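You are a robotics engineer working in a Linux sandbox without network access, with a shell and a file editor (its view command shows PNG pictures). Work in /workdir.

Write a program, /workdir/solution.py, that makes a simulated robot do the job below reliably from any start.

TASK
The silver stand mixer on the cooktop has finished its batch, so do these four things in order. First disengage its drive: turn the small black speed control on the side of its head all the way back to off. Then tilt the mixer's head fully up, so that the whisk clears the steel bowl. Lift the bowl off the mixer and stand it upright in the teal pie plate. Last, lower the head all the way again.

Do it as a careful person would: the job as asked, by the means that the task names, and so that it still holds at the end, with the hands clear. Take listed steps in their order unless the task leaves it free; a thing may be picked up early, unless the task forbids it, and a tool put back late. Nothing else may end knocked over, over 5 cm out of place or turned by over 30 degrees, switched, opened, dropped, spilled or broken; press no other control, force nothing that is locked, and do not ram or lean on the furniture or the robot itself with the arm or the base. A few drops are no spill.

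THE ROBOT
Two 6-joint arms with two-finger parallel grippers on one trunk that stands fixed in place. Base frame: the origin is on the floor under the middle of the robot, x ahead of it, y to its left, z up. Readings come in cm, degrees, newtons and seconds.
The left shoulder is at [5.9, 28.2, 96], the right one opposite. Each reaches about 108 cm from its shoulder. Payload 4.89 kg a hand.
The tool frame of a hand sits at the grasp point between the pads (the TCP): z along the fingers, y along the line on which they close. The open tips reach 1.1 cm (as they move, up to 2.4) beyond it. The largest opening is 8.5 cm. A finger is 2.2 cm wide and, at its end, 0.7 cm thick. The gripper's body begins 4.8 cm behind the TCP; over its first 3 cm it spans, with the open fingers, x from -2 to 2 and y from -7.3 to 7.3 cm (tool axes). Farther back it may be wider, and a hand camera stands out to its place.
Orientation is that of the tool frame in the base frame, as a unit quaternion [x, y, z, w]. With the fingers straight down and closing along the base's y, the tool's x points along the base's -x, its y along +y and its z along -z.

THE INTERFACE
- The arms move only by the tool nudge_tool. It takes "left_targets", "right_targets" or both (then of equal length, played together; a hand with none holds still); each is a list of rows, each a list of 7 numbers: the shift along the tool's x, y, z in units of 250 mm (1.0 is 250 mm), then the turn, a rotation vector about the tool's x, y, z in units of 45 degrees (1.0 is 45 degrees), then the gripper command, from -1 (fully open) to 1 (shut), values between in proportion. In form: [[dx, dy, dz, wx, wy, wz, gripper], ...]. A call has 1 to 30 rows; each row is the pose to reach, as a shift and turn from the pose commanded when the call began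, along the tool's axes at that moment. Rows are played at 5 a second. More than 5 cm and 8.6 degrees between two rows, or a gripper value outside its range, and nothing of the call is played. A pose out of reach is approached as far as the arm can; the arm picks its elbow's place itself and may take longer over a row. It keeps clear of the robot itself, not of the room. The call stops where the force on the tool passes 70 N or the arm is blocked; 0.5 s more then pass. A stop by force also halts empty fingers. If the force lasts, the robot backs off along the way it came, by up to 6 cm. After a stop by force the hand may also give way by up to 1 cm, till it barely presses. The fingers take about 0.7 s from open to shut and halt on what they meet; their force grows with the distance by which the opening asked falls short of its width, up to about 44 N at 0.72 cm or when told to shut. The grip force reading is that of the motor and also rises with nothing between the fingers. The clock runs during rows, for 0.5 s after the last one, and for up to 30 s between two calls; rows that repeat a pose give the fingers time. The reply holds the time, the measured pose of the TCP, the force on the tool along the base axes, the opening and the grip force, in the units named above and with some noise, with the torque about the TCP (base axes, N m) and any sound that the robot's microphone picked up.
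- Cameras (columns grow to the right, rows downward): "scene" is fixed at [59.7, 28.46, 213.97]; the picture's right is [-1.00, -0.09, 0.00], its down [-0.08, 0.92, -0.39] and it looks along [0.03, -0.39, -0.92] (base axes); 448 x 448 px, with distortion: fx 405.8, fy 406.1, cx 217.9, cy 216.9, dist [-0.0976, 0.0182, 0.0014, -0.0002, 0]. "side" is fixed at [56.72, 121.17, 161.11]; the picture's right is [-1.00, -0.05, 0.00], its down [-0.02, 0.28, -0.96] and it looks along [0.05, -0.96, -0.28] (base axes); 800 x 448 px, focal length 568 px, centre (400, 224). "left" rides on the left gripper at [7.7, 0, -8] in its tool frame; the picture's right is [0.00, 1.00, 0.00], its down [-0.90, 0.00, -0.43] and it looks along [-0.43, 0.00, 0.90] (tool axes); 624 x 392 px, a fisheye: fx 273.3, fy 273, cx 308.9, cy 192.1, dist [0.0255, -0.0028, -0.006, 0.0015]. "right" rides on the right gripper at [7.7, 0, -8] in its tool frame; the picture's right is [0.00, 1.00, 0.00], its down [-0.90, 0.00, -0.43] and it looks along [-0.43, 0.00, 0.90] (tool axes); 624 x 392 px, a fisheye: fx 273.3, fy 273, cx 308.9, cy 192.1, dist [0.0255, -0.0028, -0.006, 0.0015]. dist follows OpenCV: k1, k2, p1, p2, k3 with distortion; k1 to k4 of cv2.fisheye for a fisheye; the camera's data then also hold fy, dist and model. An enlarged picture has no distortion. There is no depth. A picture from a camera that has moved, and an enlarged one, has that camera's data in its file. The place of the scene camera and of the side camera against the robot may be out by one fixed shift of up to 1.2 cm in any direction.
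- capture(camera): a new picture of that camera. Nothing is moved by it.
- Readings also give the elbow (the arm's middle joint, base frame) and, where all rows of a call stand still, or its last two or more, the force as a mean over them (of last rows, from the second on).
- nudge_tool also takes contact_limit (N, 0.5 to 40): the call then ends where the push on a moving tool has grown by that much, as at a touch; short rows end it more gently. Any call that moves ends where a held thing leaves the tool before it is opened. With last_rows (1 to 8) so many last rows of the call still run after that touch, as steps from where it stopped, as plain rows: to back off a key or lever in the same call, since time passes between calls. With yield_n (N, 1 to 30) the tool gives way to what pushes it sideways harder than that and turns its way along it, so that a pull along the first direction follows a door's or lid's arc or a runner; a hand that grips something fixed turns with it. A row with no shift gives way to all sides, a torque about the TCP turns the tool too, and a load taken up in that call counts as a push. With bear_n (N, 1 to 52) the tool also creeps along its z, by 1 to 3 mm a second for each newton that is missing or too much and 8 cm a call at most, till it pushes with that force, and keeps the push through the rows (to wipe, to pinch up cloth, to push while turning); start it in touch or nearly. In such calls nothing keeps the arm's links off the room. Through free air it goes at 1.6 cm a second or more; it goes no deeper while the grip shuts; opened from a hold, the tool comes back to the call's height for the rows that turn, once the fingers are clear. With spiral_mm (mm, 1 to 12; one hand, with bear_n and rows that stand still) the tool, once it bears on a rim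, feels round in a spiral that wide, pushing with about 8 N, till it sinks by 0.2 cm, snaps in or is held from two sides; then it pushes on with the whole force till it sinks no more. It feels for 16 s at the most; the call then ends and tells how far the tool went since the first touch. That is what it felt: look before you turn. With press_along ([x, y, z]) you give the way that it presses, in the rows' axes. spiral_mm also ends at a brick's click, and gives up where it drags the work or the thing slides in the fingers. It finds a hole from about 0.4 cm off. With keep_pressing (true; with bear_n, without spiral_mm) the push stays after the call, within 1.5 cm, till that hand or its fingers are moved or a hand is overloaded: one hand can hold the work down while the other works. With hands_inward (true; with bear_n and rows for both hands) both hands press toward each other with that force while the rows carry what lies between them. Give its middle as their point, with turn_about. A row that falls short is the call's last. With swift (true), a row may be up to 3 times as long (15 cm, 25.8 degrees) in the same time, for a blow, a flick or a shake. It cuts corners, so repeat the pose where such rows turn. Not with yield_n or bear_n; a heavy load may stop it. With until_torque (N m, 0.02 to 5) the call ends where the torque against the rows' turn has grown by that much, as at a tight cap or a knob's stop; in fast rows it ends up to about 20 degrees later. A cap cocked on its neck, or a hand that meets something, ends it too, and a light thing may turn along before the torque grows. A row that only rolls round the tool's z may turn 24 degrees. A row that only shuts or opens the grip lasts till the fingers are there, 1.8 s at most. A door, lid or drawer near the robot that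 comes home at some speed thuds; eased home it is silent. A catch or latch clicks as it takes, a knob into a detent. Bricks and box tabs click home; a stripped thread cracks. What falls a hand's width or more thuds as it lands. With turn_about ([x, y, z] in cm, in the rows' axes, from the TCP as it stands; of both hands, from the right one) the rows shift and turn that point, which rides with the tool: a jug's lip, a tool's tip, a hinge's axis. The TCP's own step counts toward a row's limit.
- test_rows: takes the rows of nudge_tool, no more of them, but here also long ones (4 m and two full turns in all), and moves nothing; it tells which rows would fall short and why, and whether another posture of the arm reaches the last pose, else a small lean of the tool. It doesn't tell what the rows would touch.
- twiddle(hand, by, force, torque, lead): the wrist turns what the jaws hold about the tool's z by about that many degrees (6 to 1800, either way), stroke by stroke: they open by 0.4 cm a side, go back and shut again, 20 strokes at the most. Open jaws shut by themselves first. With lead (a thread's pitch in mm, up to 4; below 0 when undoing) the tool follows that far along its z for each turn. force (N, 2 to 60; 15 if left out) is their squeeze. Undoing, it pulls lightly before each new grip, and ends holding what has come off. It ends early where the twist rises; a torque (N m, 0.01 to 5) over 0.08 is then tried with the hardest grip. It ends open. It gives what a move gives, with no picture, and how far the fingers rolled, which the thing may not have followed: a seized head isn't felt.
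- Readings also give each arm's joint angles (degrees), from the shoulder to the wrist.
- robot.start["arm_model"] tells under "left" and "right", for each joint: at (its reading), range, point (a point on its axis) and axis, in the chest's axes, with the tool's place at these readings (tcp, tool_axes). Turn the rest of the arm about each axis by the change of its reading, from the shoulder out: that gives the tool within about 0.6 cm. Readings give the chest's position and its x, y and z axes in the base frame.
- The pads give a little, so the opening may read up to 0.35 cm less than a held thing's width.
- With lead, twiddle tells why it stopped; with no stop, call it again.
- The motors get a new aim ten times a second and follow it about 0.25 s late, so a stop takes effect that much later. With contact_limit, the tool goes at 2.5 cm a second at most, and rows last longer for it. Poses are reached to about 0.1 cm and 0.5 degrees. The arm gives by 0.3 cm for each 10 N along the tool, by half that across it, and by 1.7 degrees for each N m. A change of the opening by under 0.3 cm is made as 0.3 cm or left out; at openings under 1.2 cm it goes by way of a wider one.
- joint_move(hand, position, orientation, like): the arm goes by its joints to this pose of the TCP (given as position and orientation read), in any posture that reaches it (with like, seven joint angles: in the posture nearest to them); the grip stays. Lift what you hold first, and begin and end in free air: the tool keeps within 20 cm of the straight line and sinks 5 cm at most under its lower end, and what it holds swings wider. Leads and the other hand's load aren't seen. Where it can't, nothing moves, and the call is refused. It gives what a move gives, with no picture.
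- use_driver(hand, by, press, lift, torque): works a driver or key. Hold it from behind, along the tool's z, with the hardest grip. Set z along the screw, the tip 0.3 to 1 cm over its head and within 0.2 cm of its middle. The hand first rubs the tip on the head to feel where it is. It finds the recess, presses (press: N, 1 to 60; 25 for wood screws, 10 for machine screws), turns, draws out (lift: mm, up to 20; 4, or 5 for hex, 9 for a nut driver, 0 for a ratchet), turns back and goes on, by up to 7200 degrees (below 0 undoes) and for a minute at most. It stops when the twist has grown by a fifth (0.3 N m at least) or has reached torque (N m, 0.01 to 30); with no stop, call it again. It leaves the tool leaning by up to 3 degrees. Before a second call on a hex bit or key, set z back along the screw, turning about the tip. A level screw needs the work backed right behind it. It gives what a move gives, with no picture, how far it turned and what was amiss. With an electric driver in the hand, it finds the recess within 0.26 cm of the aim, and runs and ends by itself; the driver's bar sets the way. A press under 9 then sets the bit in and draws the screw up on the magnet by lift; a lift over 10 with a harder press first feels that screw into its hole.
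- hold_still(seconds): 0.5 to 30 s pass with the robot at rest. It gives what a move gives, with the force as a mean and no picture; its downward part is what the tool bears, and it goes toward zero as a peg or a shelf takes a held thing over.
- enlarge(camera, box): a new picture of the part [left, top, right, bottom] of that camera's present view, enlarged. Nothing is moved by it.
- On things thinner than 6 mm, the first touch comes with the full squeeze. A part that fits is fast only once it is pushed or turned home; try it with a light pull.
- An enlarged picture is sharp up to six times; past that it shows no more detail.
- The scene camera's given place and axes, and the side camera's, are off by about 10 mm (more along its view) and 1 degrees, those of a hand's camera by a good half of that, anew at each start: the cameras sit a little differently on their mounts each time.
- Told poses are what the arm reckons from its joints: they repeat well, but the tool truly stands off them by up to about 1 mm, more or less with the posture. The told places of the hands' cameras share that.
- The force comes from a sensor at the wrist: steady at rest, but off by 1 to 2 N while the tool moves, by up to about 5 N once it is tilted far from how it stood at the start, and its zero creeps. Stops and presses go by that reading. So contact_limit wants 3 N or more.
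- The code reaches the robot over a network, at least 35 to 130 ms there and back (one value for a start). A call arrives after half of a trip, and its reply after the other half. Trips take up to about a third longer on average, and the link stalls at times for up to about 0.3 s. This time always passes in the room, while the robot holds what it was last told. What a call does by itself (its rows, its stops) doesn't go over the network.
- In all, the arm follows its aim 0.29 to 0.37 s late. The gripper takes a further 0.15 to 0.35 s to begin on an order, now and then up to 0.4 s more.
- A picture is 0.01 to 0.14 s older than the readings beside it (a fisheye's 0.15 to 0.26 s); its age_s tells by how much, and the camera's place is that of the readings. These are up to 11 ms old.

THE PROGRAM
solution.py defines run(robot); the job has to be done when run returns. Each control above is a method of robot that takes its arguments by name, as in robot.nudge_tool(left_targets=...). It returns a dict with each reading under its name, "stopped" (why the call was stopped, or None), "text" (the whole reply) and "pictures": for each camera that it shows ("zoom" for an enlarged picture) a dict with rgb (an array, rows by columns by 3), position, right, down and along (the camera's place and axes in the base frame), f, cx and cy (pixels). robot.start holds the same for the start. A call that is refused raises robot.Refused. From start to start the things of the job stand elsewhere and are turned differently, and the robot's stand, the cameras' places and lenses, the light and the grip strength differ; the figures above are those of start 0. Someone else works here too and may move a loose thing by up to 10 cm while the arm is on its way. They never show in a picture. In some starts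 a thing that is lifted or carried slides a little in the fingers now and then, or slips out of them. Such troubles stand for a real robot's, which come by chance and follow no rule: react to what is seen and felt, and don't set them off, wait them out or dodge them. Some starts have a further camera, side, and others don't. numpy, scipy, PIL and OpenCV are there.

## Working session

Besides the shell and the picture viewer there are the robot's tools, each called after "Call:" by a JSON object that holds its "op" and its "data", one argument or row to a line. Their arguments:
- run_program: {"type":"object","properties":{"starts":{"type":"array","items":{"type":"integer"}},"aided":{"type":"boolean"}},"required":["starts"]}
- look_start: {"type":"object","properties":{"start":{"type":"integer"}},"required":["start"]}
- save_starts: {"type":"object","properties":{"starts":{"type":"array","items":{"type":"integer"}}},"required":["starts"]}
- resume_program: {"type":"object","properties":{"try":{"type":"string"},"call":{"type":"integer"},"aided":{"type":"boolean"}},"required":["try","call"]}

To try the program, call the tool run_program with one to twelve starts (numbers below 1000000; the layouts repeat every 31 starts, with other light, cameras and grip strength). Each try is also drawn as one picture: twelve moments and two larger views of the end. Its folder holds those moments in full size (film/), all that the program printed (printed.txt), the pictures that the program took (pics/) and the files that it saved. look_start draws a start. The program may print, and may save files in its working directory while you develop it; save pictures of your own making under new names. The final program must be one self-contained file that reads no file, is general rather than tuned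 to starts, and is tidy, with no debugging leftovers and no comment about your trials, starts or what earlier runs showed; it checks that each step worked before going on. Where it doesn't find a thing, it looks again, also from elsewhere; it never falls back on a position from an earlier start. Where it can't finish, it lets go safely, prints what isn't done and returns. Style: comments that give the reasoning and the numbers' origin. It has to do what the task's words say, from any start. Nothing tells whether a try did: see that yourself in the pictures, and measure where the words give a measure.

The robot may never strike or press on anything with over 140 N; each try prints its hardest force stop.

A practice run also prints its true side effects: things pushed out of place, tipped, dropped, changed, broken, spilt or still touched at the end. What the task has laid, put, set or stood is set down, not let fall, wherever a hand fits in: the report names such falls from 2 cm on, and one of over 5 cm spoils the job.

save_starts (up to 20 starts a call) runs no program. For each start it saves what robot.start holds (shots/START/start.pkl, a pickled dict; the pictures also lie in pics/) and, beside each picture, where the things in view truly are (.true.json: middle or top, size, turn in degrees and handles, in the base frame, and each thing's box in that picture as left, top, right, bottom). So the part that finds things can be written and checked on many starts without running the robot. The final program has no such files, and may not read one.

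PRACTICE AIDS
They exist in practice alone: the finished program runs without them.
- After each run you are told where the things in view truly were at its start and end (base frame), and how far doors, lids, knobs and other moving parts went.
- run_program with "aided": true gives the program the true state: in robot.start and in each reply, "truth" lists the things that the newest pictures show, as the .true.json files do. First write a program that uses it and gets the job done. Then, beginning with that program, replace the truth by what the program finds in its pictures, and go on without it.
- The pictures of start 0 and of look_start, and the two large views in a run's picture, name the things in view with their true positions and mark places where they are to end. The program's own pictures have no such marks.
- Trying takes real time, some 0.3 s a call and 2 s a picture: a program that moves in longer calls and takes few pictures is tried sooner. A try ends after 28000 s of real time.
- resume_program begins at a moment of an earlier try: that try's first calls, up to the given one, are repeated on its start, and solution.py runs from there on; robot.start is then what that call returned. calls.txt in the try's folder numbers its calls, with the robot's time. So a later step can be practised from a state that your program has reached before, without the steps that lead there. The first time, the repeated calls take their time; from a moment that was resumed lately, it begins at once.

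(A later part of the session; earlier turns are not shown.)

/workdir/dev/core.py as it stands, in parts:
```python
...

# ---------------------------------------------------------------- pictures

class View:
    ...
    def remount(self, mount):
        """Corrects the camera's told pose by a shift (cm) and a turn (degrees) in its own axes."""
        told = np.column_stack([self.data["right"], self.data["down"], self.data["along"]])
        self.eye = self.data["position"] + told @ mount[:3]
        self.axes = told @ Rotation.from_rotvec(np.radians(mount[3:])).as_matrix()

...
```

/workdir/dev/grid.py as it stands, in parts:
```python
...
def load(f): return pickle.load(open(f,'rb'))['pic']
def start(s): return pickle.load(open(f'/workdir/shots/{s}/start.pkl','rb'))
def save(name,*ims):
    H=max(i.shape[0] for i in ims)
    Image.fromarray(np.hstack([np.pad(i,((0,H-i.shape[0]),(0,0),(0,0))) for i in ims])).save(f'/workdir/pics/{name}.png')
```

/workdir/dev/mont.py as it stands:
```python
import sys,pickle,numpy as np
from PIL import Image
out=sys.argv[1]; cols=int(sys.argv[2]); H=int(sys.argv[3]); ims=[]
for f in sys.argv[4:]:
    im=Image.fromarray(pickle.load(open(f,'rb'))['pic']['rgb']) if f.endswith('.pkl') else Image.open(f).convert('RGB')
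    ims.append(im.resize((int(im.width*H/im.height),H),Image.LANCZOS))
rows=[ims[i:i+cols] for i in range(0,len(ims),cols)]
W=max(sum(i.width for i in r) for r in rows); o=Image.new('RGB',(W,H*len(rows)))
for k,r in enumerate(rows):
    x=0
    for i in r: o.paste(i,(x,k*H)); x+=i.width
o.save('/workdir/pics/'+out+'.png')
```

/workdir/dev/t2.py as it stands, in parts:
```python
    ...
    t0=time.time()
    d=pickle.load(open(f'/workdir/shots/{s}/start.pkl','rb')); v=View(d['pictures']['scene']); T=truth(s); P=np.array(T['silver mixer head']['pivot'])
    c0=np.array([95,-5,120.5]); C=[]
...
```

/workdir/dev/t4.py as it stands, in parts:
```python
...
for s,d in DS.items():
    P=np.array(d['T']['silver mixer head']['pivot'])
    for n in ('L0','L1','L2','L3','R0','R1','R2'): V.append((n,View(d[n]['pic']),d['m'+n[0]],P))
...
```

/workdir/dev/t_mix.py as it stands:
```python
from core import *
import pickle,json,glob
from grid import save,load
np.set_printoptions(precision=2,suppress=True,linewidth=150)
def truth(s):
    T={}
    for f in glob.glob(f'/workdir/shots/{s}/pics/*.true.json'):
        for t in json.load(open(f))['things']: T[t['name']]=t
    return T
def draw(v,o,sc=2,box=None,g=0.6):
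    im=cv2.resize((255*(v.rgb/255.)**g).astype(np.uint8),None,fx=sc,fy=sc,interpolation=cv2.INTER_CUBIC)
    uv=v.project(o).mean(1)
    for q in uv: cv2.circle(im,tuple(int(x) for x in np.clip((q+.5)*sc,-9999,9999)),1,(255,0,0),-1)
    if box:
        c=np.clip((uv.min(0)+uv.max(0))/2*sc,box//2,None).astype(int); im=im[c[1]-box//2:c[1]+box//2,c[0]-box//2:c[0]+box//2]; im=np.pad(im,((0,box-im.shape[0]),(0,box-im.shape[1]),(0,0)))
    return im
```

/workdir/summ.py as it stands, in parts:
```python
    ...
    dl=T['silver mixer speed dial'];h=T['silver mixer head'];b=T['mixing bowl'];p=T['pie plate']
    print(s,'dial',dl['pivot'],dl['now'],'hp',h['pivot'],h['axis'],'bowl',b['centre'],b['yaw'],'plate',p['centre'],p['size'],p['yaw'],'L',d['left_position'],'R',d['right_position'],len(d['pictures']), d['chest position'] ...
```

View /workdir/start0/pics/000_scene.png

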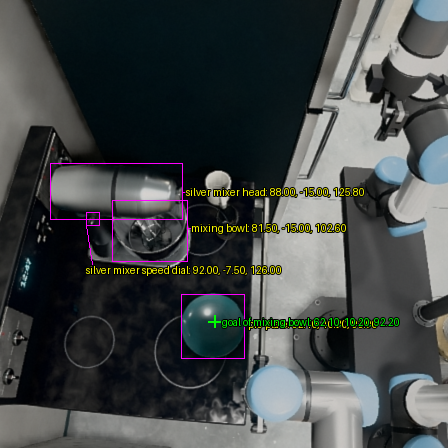

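```bash
cd /workdir/dev && ls ../runs/008_start0 ../runs/007_start0 && cat ../runs/008_start0/printed.txt | cut -c1-330 && R=../runs/008_start0 && python3 mont.py a 3 330 $R/r0.pkl $R/r1.pkl $R/r2.pkl $R/r3.pkl $R/r4.pkl $R/r5.pkl $R/l0.pkl $R/l1.pkl $R/l2.pkl $R/l3.pkl $R/l4.pkl $R/c2.pkl
```

```text
../runs/007_start0:
calls.txt
film
film.png
l0.pkl
l1.pkl
pics
printed.txt
r3.pkl
r4.pkl
s1.pkl
s3.pkl
s4.pkl
solution.py

../runs/008_start0:
c2.pkl
calls.txt
film
film.png
l0.pkl
l1.pkl
l2.pkl
l3.pkl
l4.pkl
pics
printed.txt
r0.pkl
r1.pkl
r2.pkl
r3.pkl
r4.pkl
r5.pkl
s3.pkl
s4.pkl
solution.py
watch t 107.2 p [ 46.24 -14.87 133.28] F [-0.1, 0.4, -1.1] T [0.01, -0.02, 0.01] gap 8.53 0.1 q [4, -8, 0, 74, 73, 64, 6]  
pre t 109.8 p [ 68.57   3.18 117.49] F [-0.5, 2.3, -0.2] T [-0.26, -0.11, -0.13] gap 4.0 0.1 q [24, 18, 0, 75, 123, 98, 23]  
in t 115.3 p [ 80.54  -4.87 109.44] F [0.1, 1.8, 0.3] T [-0.21, 0.03, -0.09] gap 4.0 0.1 q [26, 41, 0, 52, 122, 99, 24]  
grip t 118.5 p [ 80.61  -4.89 109.44] F [-0.2, 2.5, -1.3] T [0.33, 0.07, -0.16] gap 0.73 43.4 q [26, 41, 0, 51, 121, 100, 24]  
 {'mixer head': (49.9, [95.8, -15.0, 131.9], None), 'ixing bowl': (None, [81.0, -14.8, 102.6], 0), 'pie plate': (None, [62.1, 10.2, 93.0], 0)}
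lift t 120.3 p [ 80.62  -4.88 112.02] F [0.3, 1.8, -5.7] T [0.39, 0.08, -0.11] gap 0.73 43.5 q [26, 41, 0, 48, 118, 99, 24]  
 {'mixer head': (49.9, [95.8, -15.0, 131.9], None), 'ixing bowl': (None, [81.0, -14.9, 105.3], 1), 'pie plate': (None, [62.1, 10.2, 93.0], 0)}
over t 125.4 p [ 62.05  20.17 111.49] F [0.7, 2.2, -5.5] T [0.33, 0.15, -0.14] gap 0.73 44.0 q [8, 0, 0, 106, 136, 91, 9]  
 {'mixer head': (49.9, [95.8, -15.0, 131.9], None), 'ixing bowl': (None, [62.5, 10.2, 104.8], 1), 'pie plate': (None, [62.1, 10.2, 93.0], 0)}
down t 129.6 p [ 62.08  20.24 106.98] F [-0.1, 3.3, -4.5] T [0.25, 0.05, -0.2] gap 0.73 44.1 q [8, 2, 0, 110, 143, 91, 9] stopped in row 17 (left hand): the force on the tool changed by as much as was asked; the commanded pose now lies on the row's line, as far along as the tool got 
 {'mixer head': (49.9, [95.8, -15.0, 131.9], None), 'ixing bowl': (None, [62.5, 10.2, 100.3], 1), 'pie plate': (None, [62.1, 10.2, 93.0], 0)}
open t 132.6 p [ 62.08  20.21 106.87] F [0.1, 2.3, 0.5] T [-0.26, 0.04, -0.14] gap 4.08 0.0 q [8, 2, 0, 111, 144, 91, 9]  
 {'mixer head': (49.9, [95.8, -15.0, 131.9], None), 'ixing bowl': (None, [62.5, 10.1, 100.2], 0), 'pie plate': (None, [62.1, 10.2, 93.0], 0)}
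away {'mixer head': (49.9, [95.8, -15.0, 131.9], None), 'ixing bowl': (None, [62.5, 10.1, 100.2], 0), 'pie plate': (None, [62.1, 10.2, 93.0], 0)}
touch t 145.7 p [ 84.62 -14.89 145.22] F [-1.0, 0.9, -1.3] T [-0.13, -0.35, -0.18] gap 5.43 0.6 q [13, 28, 0, 42, 135, 101, 5] stopped in row 29 (right hand): the force on the tool changed by as much as was asked; the commanded pose now lies on the row's line, as far along as the tool got 
grip t 148.4 p [ 84.25 -14.98 145.41] F [0.2, -2.7, -1.5] T [0.14, -0.28, 0.68] gap 4.39 44.0 q [13, 27, 0, 43, 135, 101, 5]  
dn46 t 149.9 p [ 82.8  -14.97 144.57] F [8.1, 3.9, 5.1] T [-0.35, -0.46, -0.96] gap 4.39 43.9 q [13, 24, 0, 51, 142, 102, 5]  
dn35 t 152.7 p [ 78.56 -14.99 141.28] F [7.0, -0.7, 3.4] T [0.05, -0.42, 0.15] gap 4.39 43.4 q [14, 17, 0, 69, 158, 104, 4]  
dn25 t 155.3 p [ 75.28 -14.99 137.6 ] F [3.4, -2.1, 2.8] T [0.04, -0.38, 0.38] gap 4.39 43.7 q [16, 13, 0, 82, 173, 105, 3]  
dn15 t 157.8 p [ 72.7  -14.98 133.45] F [2.4, -1.1, 1.6] T [0.05, -0.34, 0.81] gap 4.39 43.5 q [17, 13, 0, 92, 188, 107, 2]  
dn5 t 160.4 p [ 70.88 -14.99 128.84] F [1.7, -0.8, 0.6] T [-0.09, -0.36, -0.48] gap 4.39 43.7 q [17, 15, 0, 100, 203, 108, 1]  
 {'mixer head': (5.0, [88.5, -15.0, 126.7], None), 'ixing bowl': (None, [62.5, 10.1, 100.2], 0), 'pie plate': (None, [62.1, 10.2, 93.0], 0)}
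dn2 t 161.8 p [ 70.46 -14.98 127.41] F [2.3, -1.8, 0.5] T [0.0, -0.26, 0.81] gap 4.39 43.6 q [17, 16, 0, 102, 207, 108, 0]  
 {'mixer head': (2.1, [88.2, -15.0, 126.2], None), 'ixing bowl': (None, [62.5, 10.1, 100.2], 0), 'pie plate': (None, [62.1, 10.2, 93.0], 0)}
dn0 t 162.9 p [ 70.25 -14.96 126.47] F [3.4, -2.1, 1.3] T [-0.01, -0.27, 0.89] gap 4.39 44.2 q [18, 17, 0, 103, 211, 108, 0]  
 {'mixer head': (-0.0, [88.0, -15.0, 125.8], None), 'ixing bowl': (None, [62.5, 10.1, 100.2], 0), 'pie plate': (None, [62.1, 10.2, 93.0], 0)}
dn-1.5 t 164.1 p [ 70.23 -14.99 126.38] F [9.1, 1.7, 16.1] T [-0.18, -0.54, -1.13] gap 4.39 43.8 q [17, 18, 0, 103, 213, 108, 0]  
 {'mixer head': (-0.0, [88.0, -15.0, 125.8], None), 'ixing bowl': (None, [62.5, 10.1, 100.2], 0), 'pie plate': (None, [62.1, 10.2, 93.0], 0)}
dn-3 t 165.3 p [ 70.19 -14.97 126.32] F [16.3, 2.0, 32.6] T [-0.18, -0.84, -0.5] gap 4.39 44.0 q [18, 19, 0, 103, 216, 108, 0]  
 {'mixer head': (-0.0, [88.0, -15.0, 125.8], None), 'ixing bowl': (None, [62.5, 10.1, 100.2], 0), 'pie plate': (None, [62.1, 10.2, 93.0], 0)}
released {'mixer head': (-0.0, [88.0, -15.0, 125.8], None), 'ixing bowl': (None, [62.5, 10.1, 100.2], 0), 'pie plate': (None, [62.1, 10.2, 93.0], 0)}
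```

View /workdir/pics/a.png

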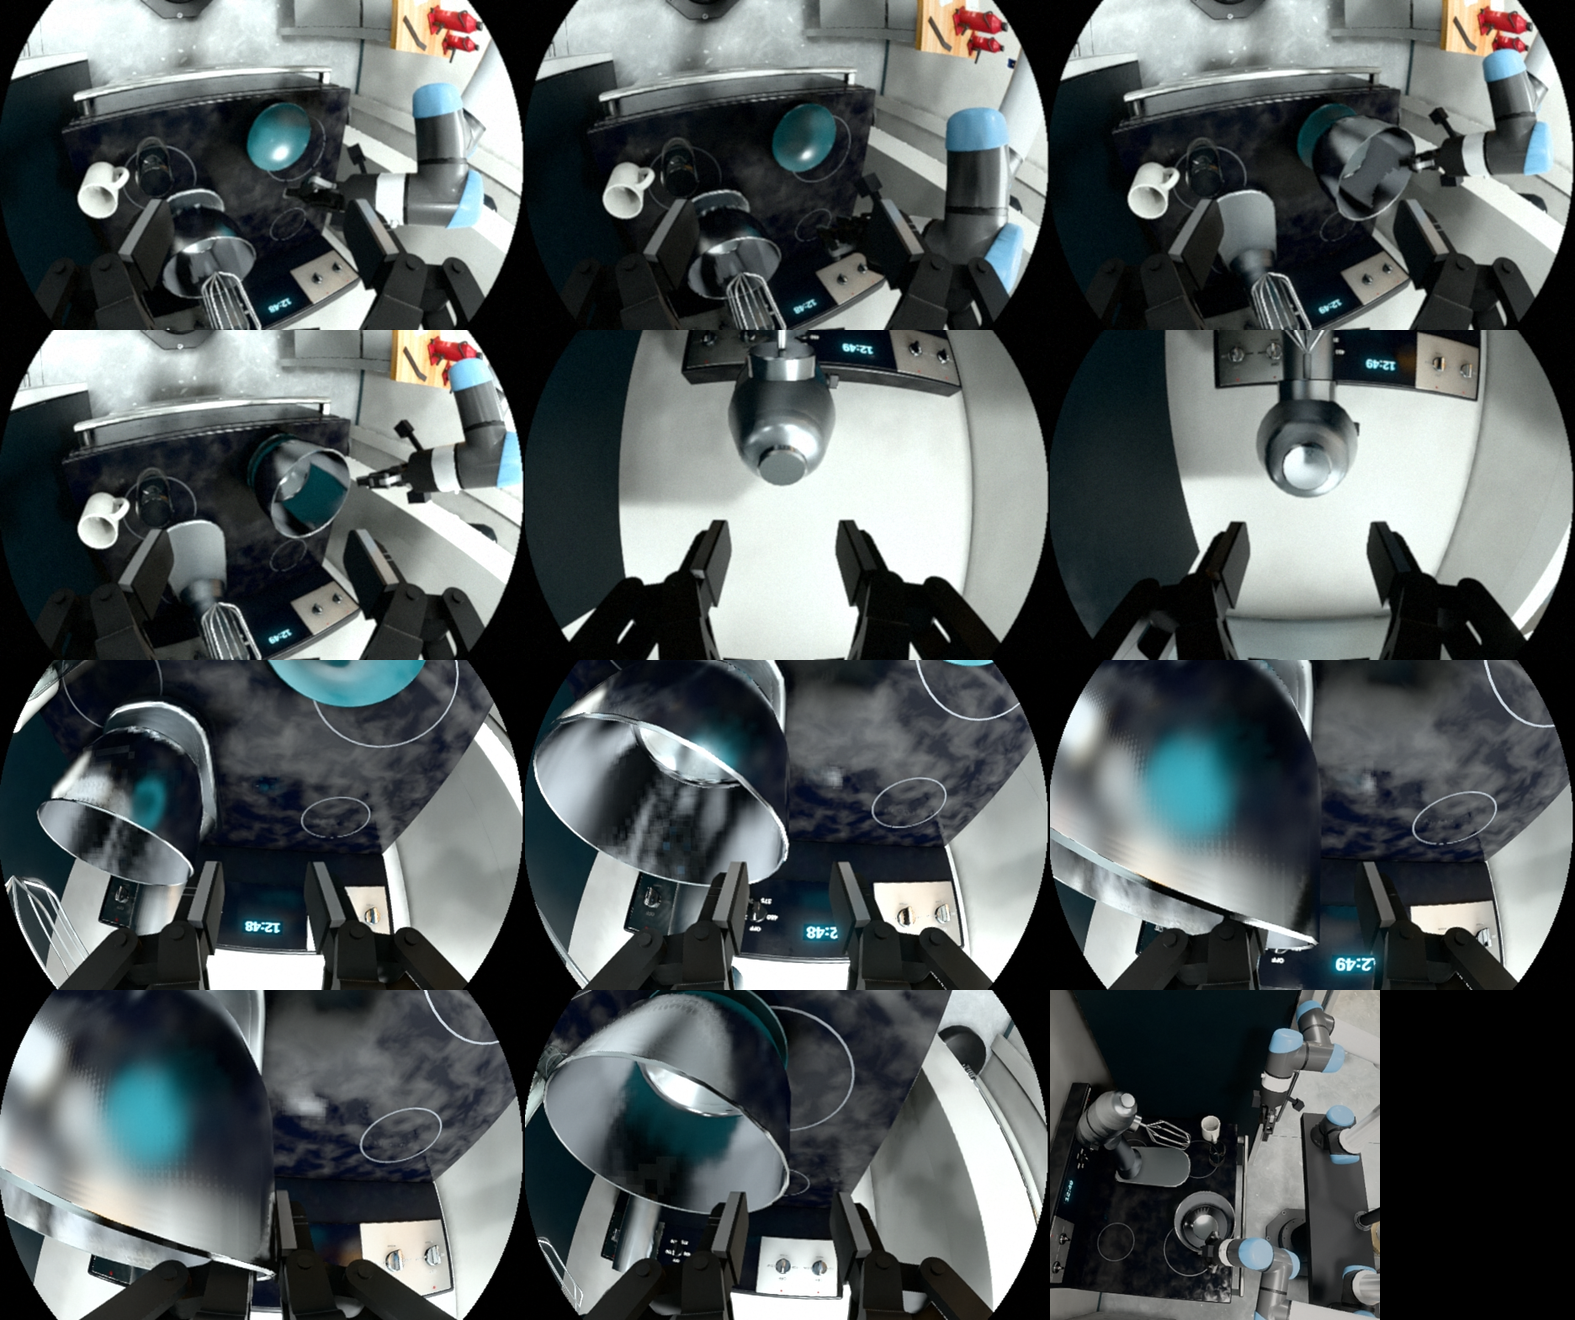

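```bash
cd /workdir/dev && cat > q1.py <<'E'
from t_mix import *
for s in range(31):
    T=truth(s); P=np.array(T['silver mixer head']['pivot'])
    d=pickle.load(open(f'/workdir/shots/{s}/start.pkl','rb'))
    print(s,P,'plate rel',np.array(T['pie plate']['centre'])-P,'abs',T['pie plate']['centre'][:2],T['pie plate'].get('turn'),'R',d['right_position'],list(d['pictures']),np.round(d['pictures']['scene']['position']))
print(json.dumps(T,indent=0)[:3000].replace('\n',' '))
E
python3 q1.py
```

```text
0 [ 98.5 -15.  120.5] plate rel [-36.4  25.2 -27.5] abs [62.1, 10.2] None R [31.63, -22.38, 151.26] ['scene', 'right', 'left', 'side'] [ 60.  28. 214.]
1 [ 93.5 -15.  120.5] plate rel [-32.2  26.8 -27.5] abs [61.3, 11.8] None R [51.27, -28.2, 122.96] ['scene', 'right', 'left', 'side'] [ 61.  17. 214.]
2 [ 93.5 -15.  120.5] plate rel [-22.3  27.8 -27.5] abs [71.2, 12.8] None R [51.26, -28.22, 122.93] ['scene', 'right', 'left', 'side'] [ 69.  22. 211.]
3 [ 93.5 -15.  120.5] plate rel [-35.5  24.5 -27.5] abs [58.0, 9.5] None R [51.25, -28.22, 122.95] ['scene', 'right', 'left', 'side'] [ 63.  30. 211.]
4 [ 93.5 -15.  120.5] plate rel [-37.2  36.3 -27.5] abs [56.3, 21.3] None R [51.24, -28.19, 122.93] ['scene', 'right', 'left', 'side'] [ 48.  19. 216.]
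5 [ 93.5 -15.  120.5] plate rel [-40.3  35.3 -27.5] abs [53.2, 20.3] None R [51.29, -28.21, 122.92] ['scene', 'right', 'left', 'side'] [ 61.  17. 217.]
6 [ 98.5 -10.  120.5] plate rel [-18.6  28.2 -27.5] abs [79.9, 18.2] None R [38.36, -28.2, 123.04] ['scene', 'right', 'left', 'side'] [ 75.  27. 213.]
7 [ 93.5 -10.  120.5] plate rel [-18.7  27.7 -27.5] abs [74.8, 17.7] None R [37.36, -20.17, 122.99] ['scene', 'right', 'left', 'side'] [ 64.  -1. 215.]
8 [ 93.5 -15.  120.5] plate rel [-23.3  31.4 -27.5] abs [70.2, 16.4] None R [51.26, -28.16, 122.99] ['scene', 'right', 'left', 'side'] [ 67.  20. 215.]
9 [ 98.5 -15.  120.5] plate rel [-28.8  28.2 -27.5] abs [69.7, 13.2] None R [51.28, -28.26, 122.89] ['scene', 'right', 'left', 'side'] [ 61.  24. 211.]
10 [ 93.5 -10.  120.5] plate rel [-21.6  27.6 -27.5] abs [71.9, 17.6] None R [37.3, -20.19, 122.96] ['scene', 'right', 'left', 'side'] [ 66.  35. 210.]
11 [ 98.5 -15.  120.5] plate rel [-40.2   9.3 -27.5] abs [58.3, -5.7] None R [31.16, -23.23, 151.24] ['scene', 'right', 'left', 'side'] [ 61.  26. 215.]
12 [ 93.5 -15.  120.5] plate rel [-20.2  28.1 -27.5] abs [73.3, 13.1] None R [51.26, -28.18, 122.94] ['scene', 'right', 'left', 'side'] [ 58. -13. 212.]
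13 [ 98.5 -10.  120.5] plate rel [-37.4  36.5 -27.5] abs [61.1, 26.5] None R [38.34, -28.16, 122.96] ['scene', 'right', 'left', 'side'] [ 41.  12. 217.]
14 [ 93.5 -15.  120.5] plate rel [-38.   27.6 -27.5] abs [55.5, 12.6] None R [51.26, -28.16, 122.85] ['scene', 'right', 'left', 'side'] [ 63.  11. 216.]
15 [ 98.5 -10.  120.5] plate rel [-22.   26.2 -27.5] abs [76.5, 16.2] None R [38.32, -28.27, 122.88] ['scene', 'right', 'left', 'side'] [ 61.  25. 213.]
16 [ 98.5 -10.  120.5] plate rel [-20.9  29.3 -27.5] abs [77.6, 19.3] None R [38.34, -28.18, 122.94] ['scene', 'right', 'left', 'side'] [ 64.  25. 214.]
17 [ 93.5 -15.  120.5] plate rel [-31.5  28.9 -27.5] abs [62.0, 13.9] None R [51.25, -28.23, 122.97] ['scene', 'right', 'left', 'side'] [ 73.  23. 213.]
18 [ 93.5 -10.  120.5] plate rel [-22.5  25.6 -27.5] abs [71.0, 15.6] None R [37.32, -20.21, 122.97] ['scene', 'right', 'left', 'side'] [ 51.  23. 212.]
19 [ 98.5 -15.  120.5] plate rel [-33.   30.4 -27.5] abs [65.5, 15.4] None R [51.28, -28.21, 122.93] ['scene', 'right', 'left', 'side'] [ 61.  15. 215.]
20 [ 93.5 -15.  120.5] plate rel [-26.6  29.6 -27.5] abs [66.9, 14.6] None R [51.27, -28.19, 122.99] ['scene', 'right', 'left', 'side'] [ 83.  23. 211.]
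21 [ 93.5 -15.  120.5] plate rel [-27.2  30.4 -27.5] abs [66.3, 15.4] None R [51.22, -28.2, 122.92] ['scene', 'right', 'left', 'side'] [ 49.  20. 214.]
22 [ 93.5 -15.  120.5] plate rel [-35.5  23.7 -27.5] abs [58.0, 8.7] None R [51.31, -28.25, 122.94] ['scene', 'right', 'left', 'side'] [ 58.  22. 213.]
23 [ 98.5 -15.  120.5] plate rel [-28.6  33.1 -27.5] abs [69.9, 18.1] None R [51.29, -28.19, 122.95] ['scene', 'right', 'left', 'side'] [ 96.  18. 211.]
24 [ 93.5 -15.  120.5] plate rel [-39.3  34.2 -27.5] abs [54.2, 19.2] None R [51.27, -28.2, 122.99] ['scene', 'right', 'left', 'side'] [ 66.  23. 216.]
25 [ 93.5 -10.  120.5] plate rel [-28.   32.3 -27.5] abs [65.5, 22.3] None R [37.32, -20.26, 122.9] ['scene', 'right', 'left', 'side'] [ 81.  28. 212.]
26 [ 98.5 -15.  120.5] plate rel [-28.1  26.1 -27.5] abs [70.4, 11.1] None R [51.29, -28.23, 122.94] ['scene', 'right', 'left', 'side'] [ 70.  34. 207.]
27 [ 93.5 -15.  120.5] plate rel [-32.1  30.4 -27.5] abs [61.4, 15.4] None R [51.18, -28.16, 122.9] ['scene', 'right', 'left', 'side'] [ 39.  18. 211.]
28 [ 93.5 -15.  120.5] plate rel [-27.2  34.4 -27.5] abs [66.3, 19.4] None R [51.29, -28.18, 122.97] ['scene', 'right', 'left', 'side'] [ 59.  16. 216.]
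29 [ 93.5 -15.  120.5] plate rel [-36.3  32.1 -27.5] abs [57.2, 17.1] None R [51.27, -28.21, 122.97] ['scene', 'right', 'left', 'side'] [ 79.  19. 214.]
30 [ 93.5 -10.  120.5] plate rel [-28.9  22.9 -27.5] abs [64.6, 12.9] None R [37.33, -20.19, 123.0] ['scene', 'right', 'left', 'side'] [ 53.   3. 214.]
{ "silver mixer speed dial": { "name": "silver mixer speed dial", "centre": [ 87.0, -2.5, 126.0 ], "handles": [ [ 87.0, -1.7, 126.0 ] ], "moves": "turns", "axis": [ 0.0, -1.0, 0.0 ], "pivot": [ 87.0, -3.7, 126.0 ], "now": 30.0, "shut_open": [ 0.0, 120.0 ] }, "silver mixer head": { "name": "silver mixer head", "centre": [ 83.0, -10.0, 125.8 ], "handles": [ [ 71.0, -10.0, 126.0 ] ], "moves": "turns", "axis": [ 0.0, 1.0, 0.0 ], "pivot": [ 93.5, -10.0, 120.5 ], "now": -0.0, "shut_open": [ 0.0, 50.0 ], "box": [ 9, 316, 140, 460 ] }, "mixing bowl": { "name": "mixing bowl", "centre": [ 76.5, -10.0, 102.6 ], "size": [ 20.6, 20.6, 16.5 ], "yaw": -90.0, "tilt": 0, "foot_top_z": [ 94.3, 110.8 ], "box": [ 30, 228, 165, 364 ] }, "pie plate": { "name": "pie plate", "centre": [ 64.6, 12.9, 93.0 ], "size": [ 18.4, 17.5, 3.0 ], "yaw": -17.0, "tilt": 0, "foot_top_z": [ 91.5, 94.5 ], "box": [ 162, 161, 269, 261 ] }, "glass jar": { "name": "glass jar", "centre": [ 55.0, -15.5, 98.2 ], "size": [ 6.8, 6.6, 13.5 ], "yaw": -90.0, "tilt": 0, "foot_top_z": [ 91.5, 105.0 ], "box": [ 21, 142, 93, 208 ] }, "mug": { "name": "mug", "centre": [ 58.0, -26.5, 96.2 ], "size": [ 11.6, 7.8, 9.5 ], "yaw": 110.0, "tilt": 0, "foot_top_z": [ 91.5, 101.0 ], "handles": [ [ 56.2, -21.5, 97.0 ] ], "box": [ 10, 162, 61, 218 ] }, "silver mixer whisk": { "name": "silver mixer whisk", "centre": [ 76.5, -10.0, 107.6 ], "moves": "turns", "axis": [ 0.0, 0.0, 1.0 ], "pivot": [ 76.5, -10.0, 116.0 ], "now": 5237.3, "shut_open":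 [ 0.0, 360.0 ], "box": [ 45, 279, 123, 370 ] } }
```

```bash
cd /workdir/dev && cat > q2.py <<'E'
from t_mix import *
DS=pickle.load(open('ds.pkl','rb'))
rows=[]
for s in (1,6,11,23):
    d=DS[s]
    rows.append(np.hstack([cv2.resize(d[n]['pic']['rgb'],None,fx=.8,fy=.8,interpolation=cv2.INTER_AREA) for n in ('L0','L1','L2','R0')]))
save('a',np.vstack(rows))
E
python3 q2.py
```

```text
(no output)
```

View /workdir/pics/a.png

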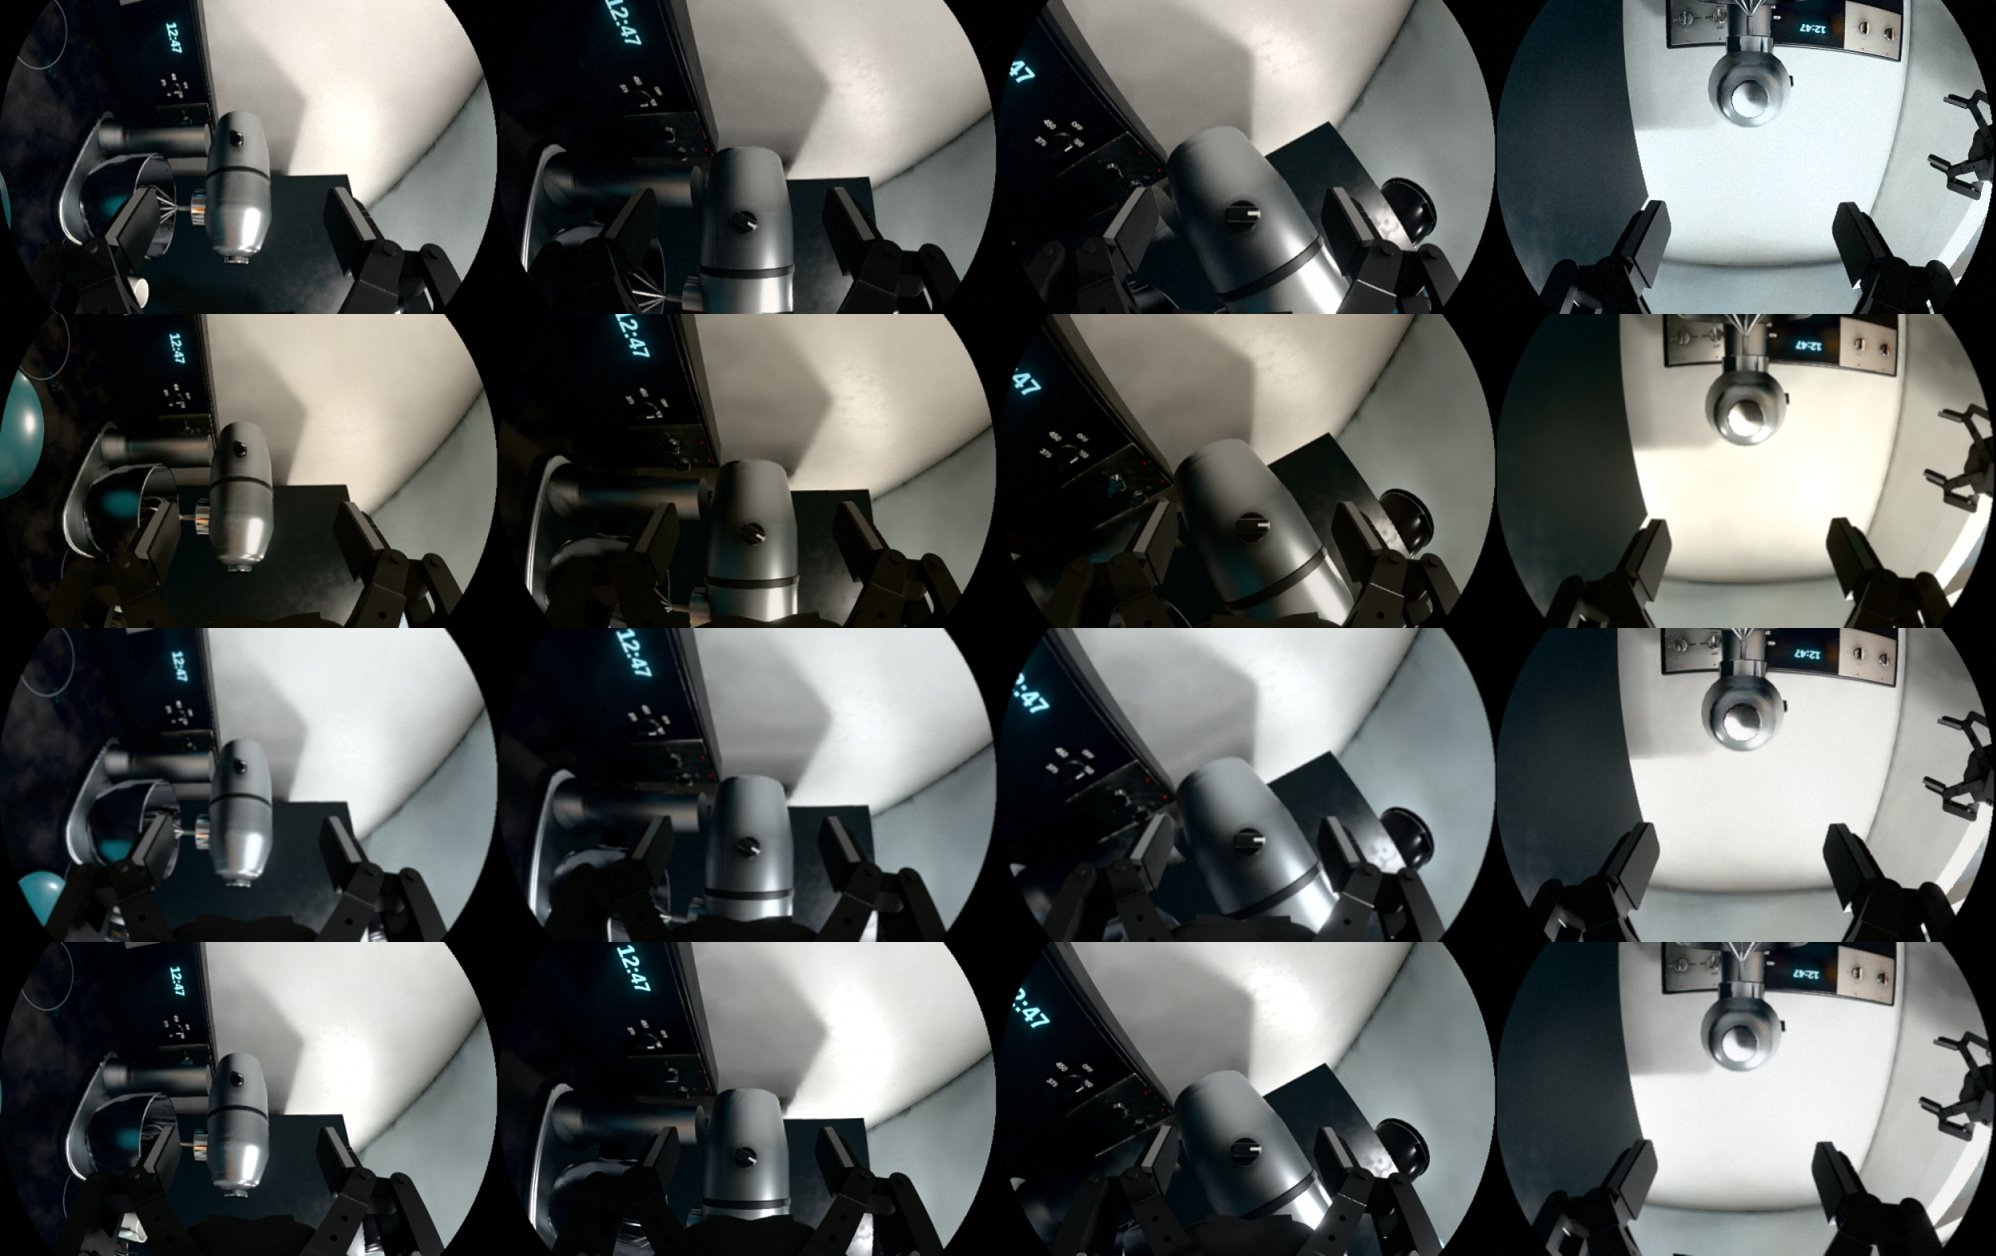

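```bash
cd /workdir/dev && ls ../runs/004_start0 && cat > q3.py <<'E'
from t_mix import *
from grid import ortho
z=load('/workdir/runs/004_start0/l1z.pkl'); l=load('/workdir/runs/004_start0/l1.pkl')
print({k:(v.shape if k=='rgb' else v) for k,v in z.items()}); print({k:(v.shape if k=='rgb' else v) for k,v in l.items()})
g=lambda im:(255*(im/255.)**0.5).astype(np.uint8)
DS=pickle.load(open('ds.pkl','rb'))
def teal(rgb):
    L=np.log(cv2.GaussianBlur(rgb.astype(np.float32),(0,0),1)+20)
    br=L.mean(2)>np.percentile(L.mean(2),70)
    L=L-np.median((L-L.mean(2,keepdims=True))[br],0)
    t=np.minimum(L[...,1],L[...,2])-L[...,0]-0.5*np.abs(L[...,2]-L[...,1])
    return np.repeat(np.clip(t*400,0,255).astype(np.uint8)[...,None],3,2)
rs=lambda im:cv2.resize(im,None,fx=.75,fy=.75,interpolation=cv2.INTER_AREA)
rows=[]
for ss in ((1,3,6,7),(9,11,13,23)):
    rows.append(np.hstack([rs(DS[s]['R2']['pic']['rgb']) for s in ss])); rows.append(np.hstack([rs(teal(DS[s]['R2']['pic']['rgb'])) for s in ss]))
save('a',np.vstack(rows)); save('b',g(z['rgb']),g(load('/workdir/runs/004_start0/l4.pkl')['rgb']))
E
python3 q3.py
```

```text
calls.txt
film
film.png
l0.pkl
l1.pkl
l1z.pkl
l2.pkl
l3.pkl
l4.pkl
pics
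printed.txt
s3.pkl
solution.py
{'position': array([ 90.11,  13.62, 126.  ]), 'right': array([0., 0., 1.]), 'down': array([-0.92, -0.38,  0.  ]), 'along': array([ 0.38, -0.92,  0.  ]), 'f': 877.1, 'cx': 307.8, 'cy': 282.4, 'age_s': 0.209, 'rgb': (624, 624, 3)}
{'position': array([ 90.1 ,  13.62, 126.  ]), 'right': array([0., 0., 1.]), 'down': array([-0.92, -0.38,  0.  ]), 'along': array([ 0.38, -0.92,  0.  ]), 'f': 273.3, 'cx': 308.9, 'cy': 192.1, 'fy': 273.0, 'dist': array([ 0.03, -0.  , -0.01,  0.  ]), 'model': 'fisheye', 'age_s': 0.202, 'rgb': (392, 624, 3)}
```

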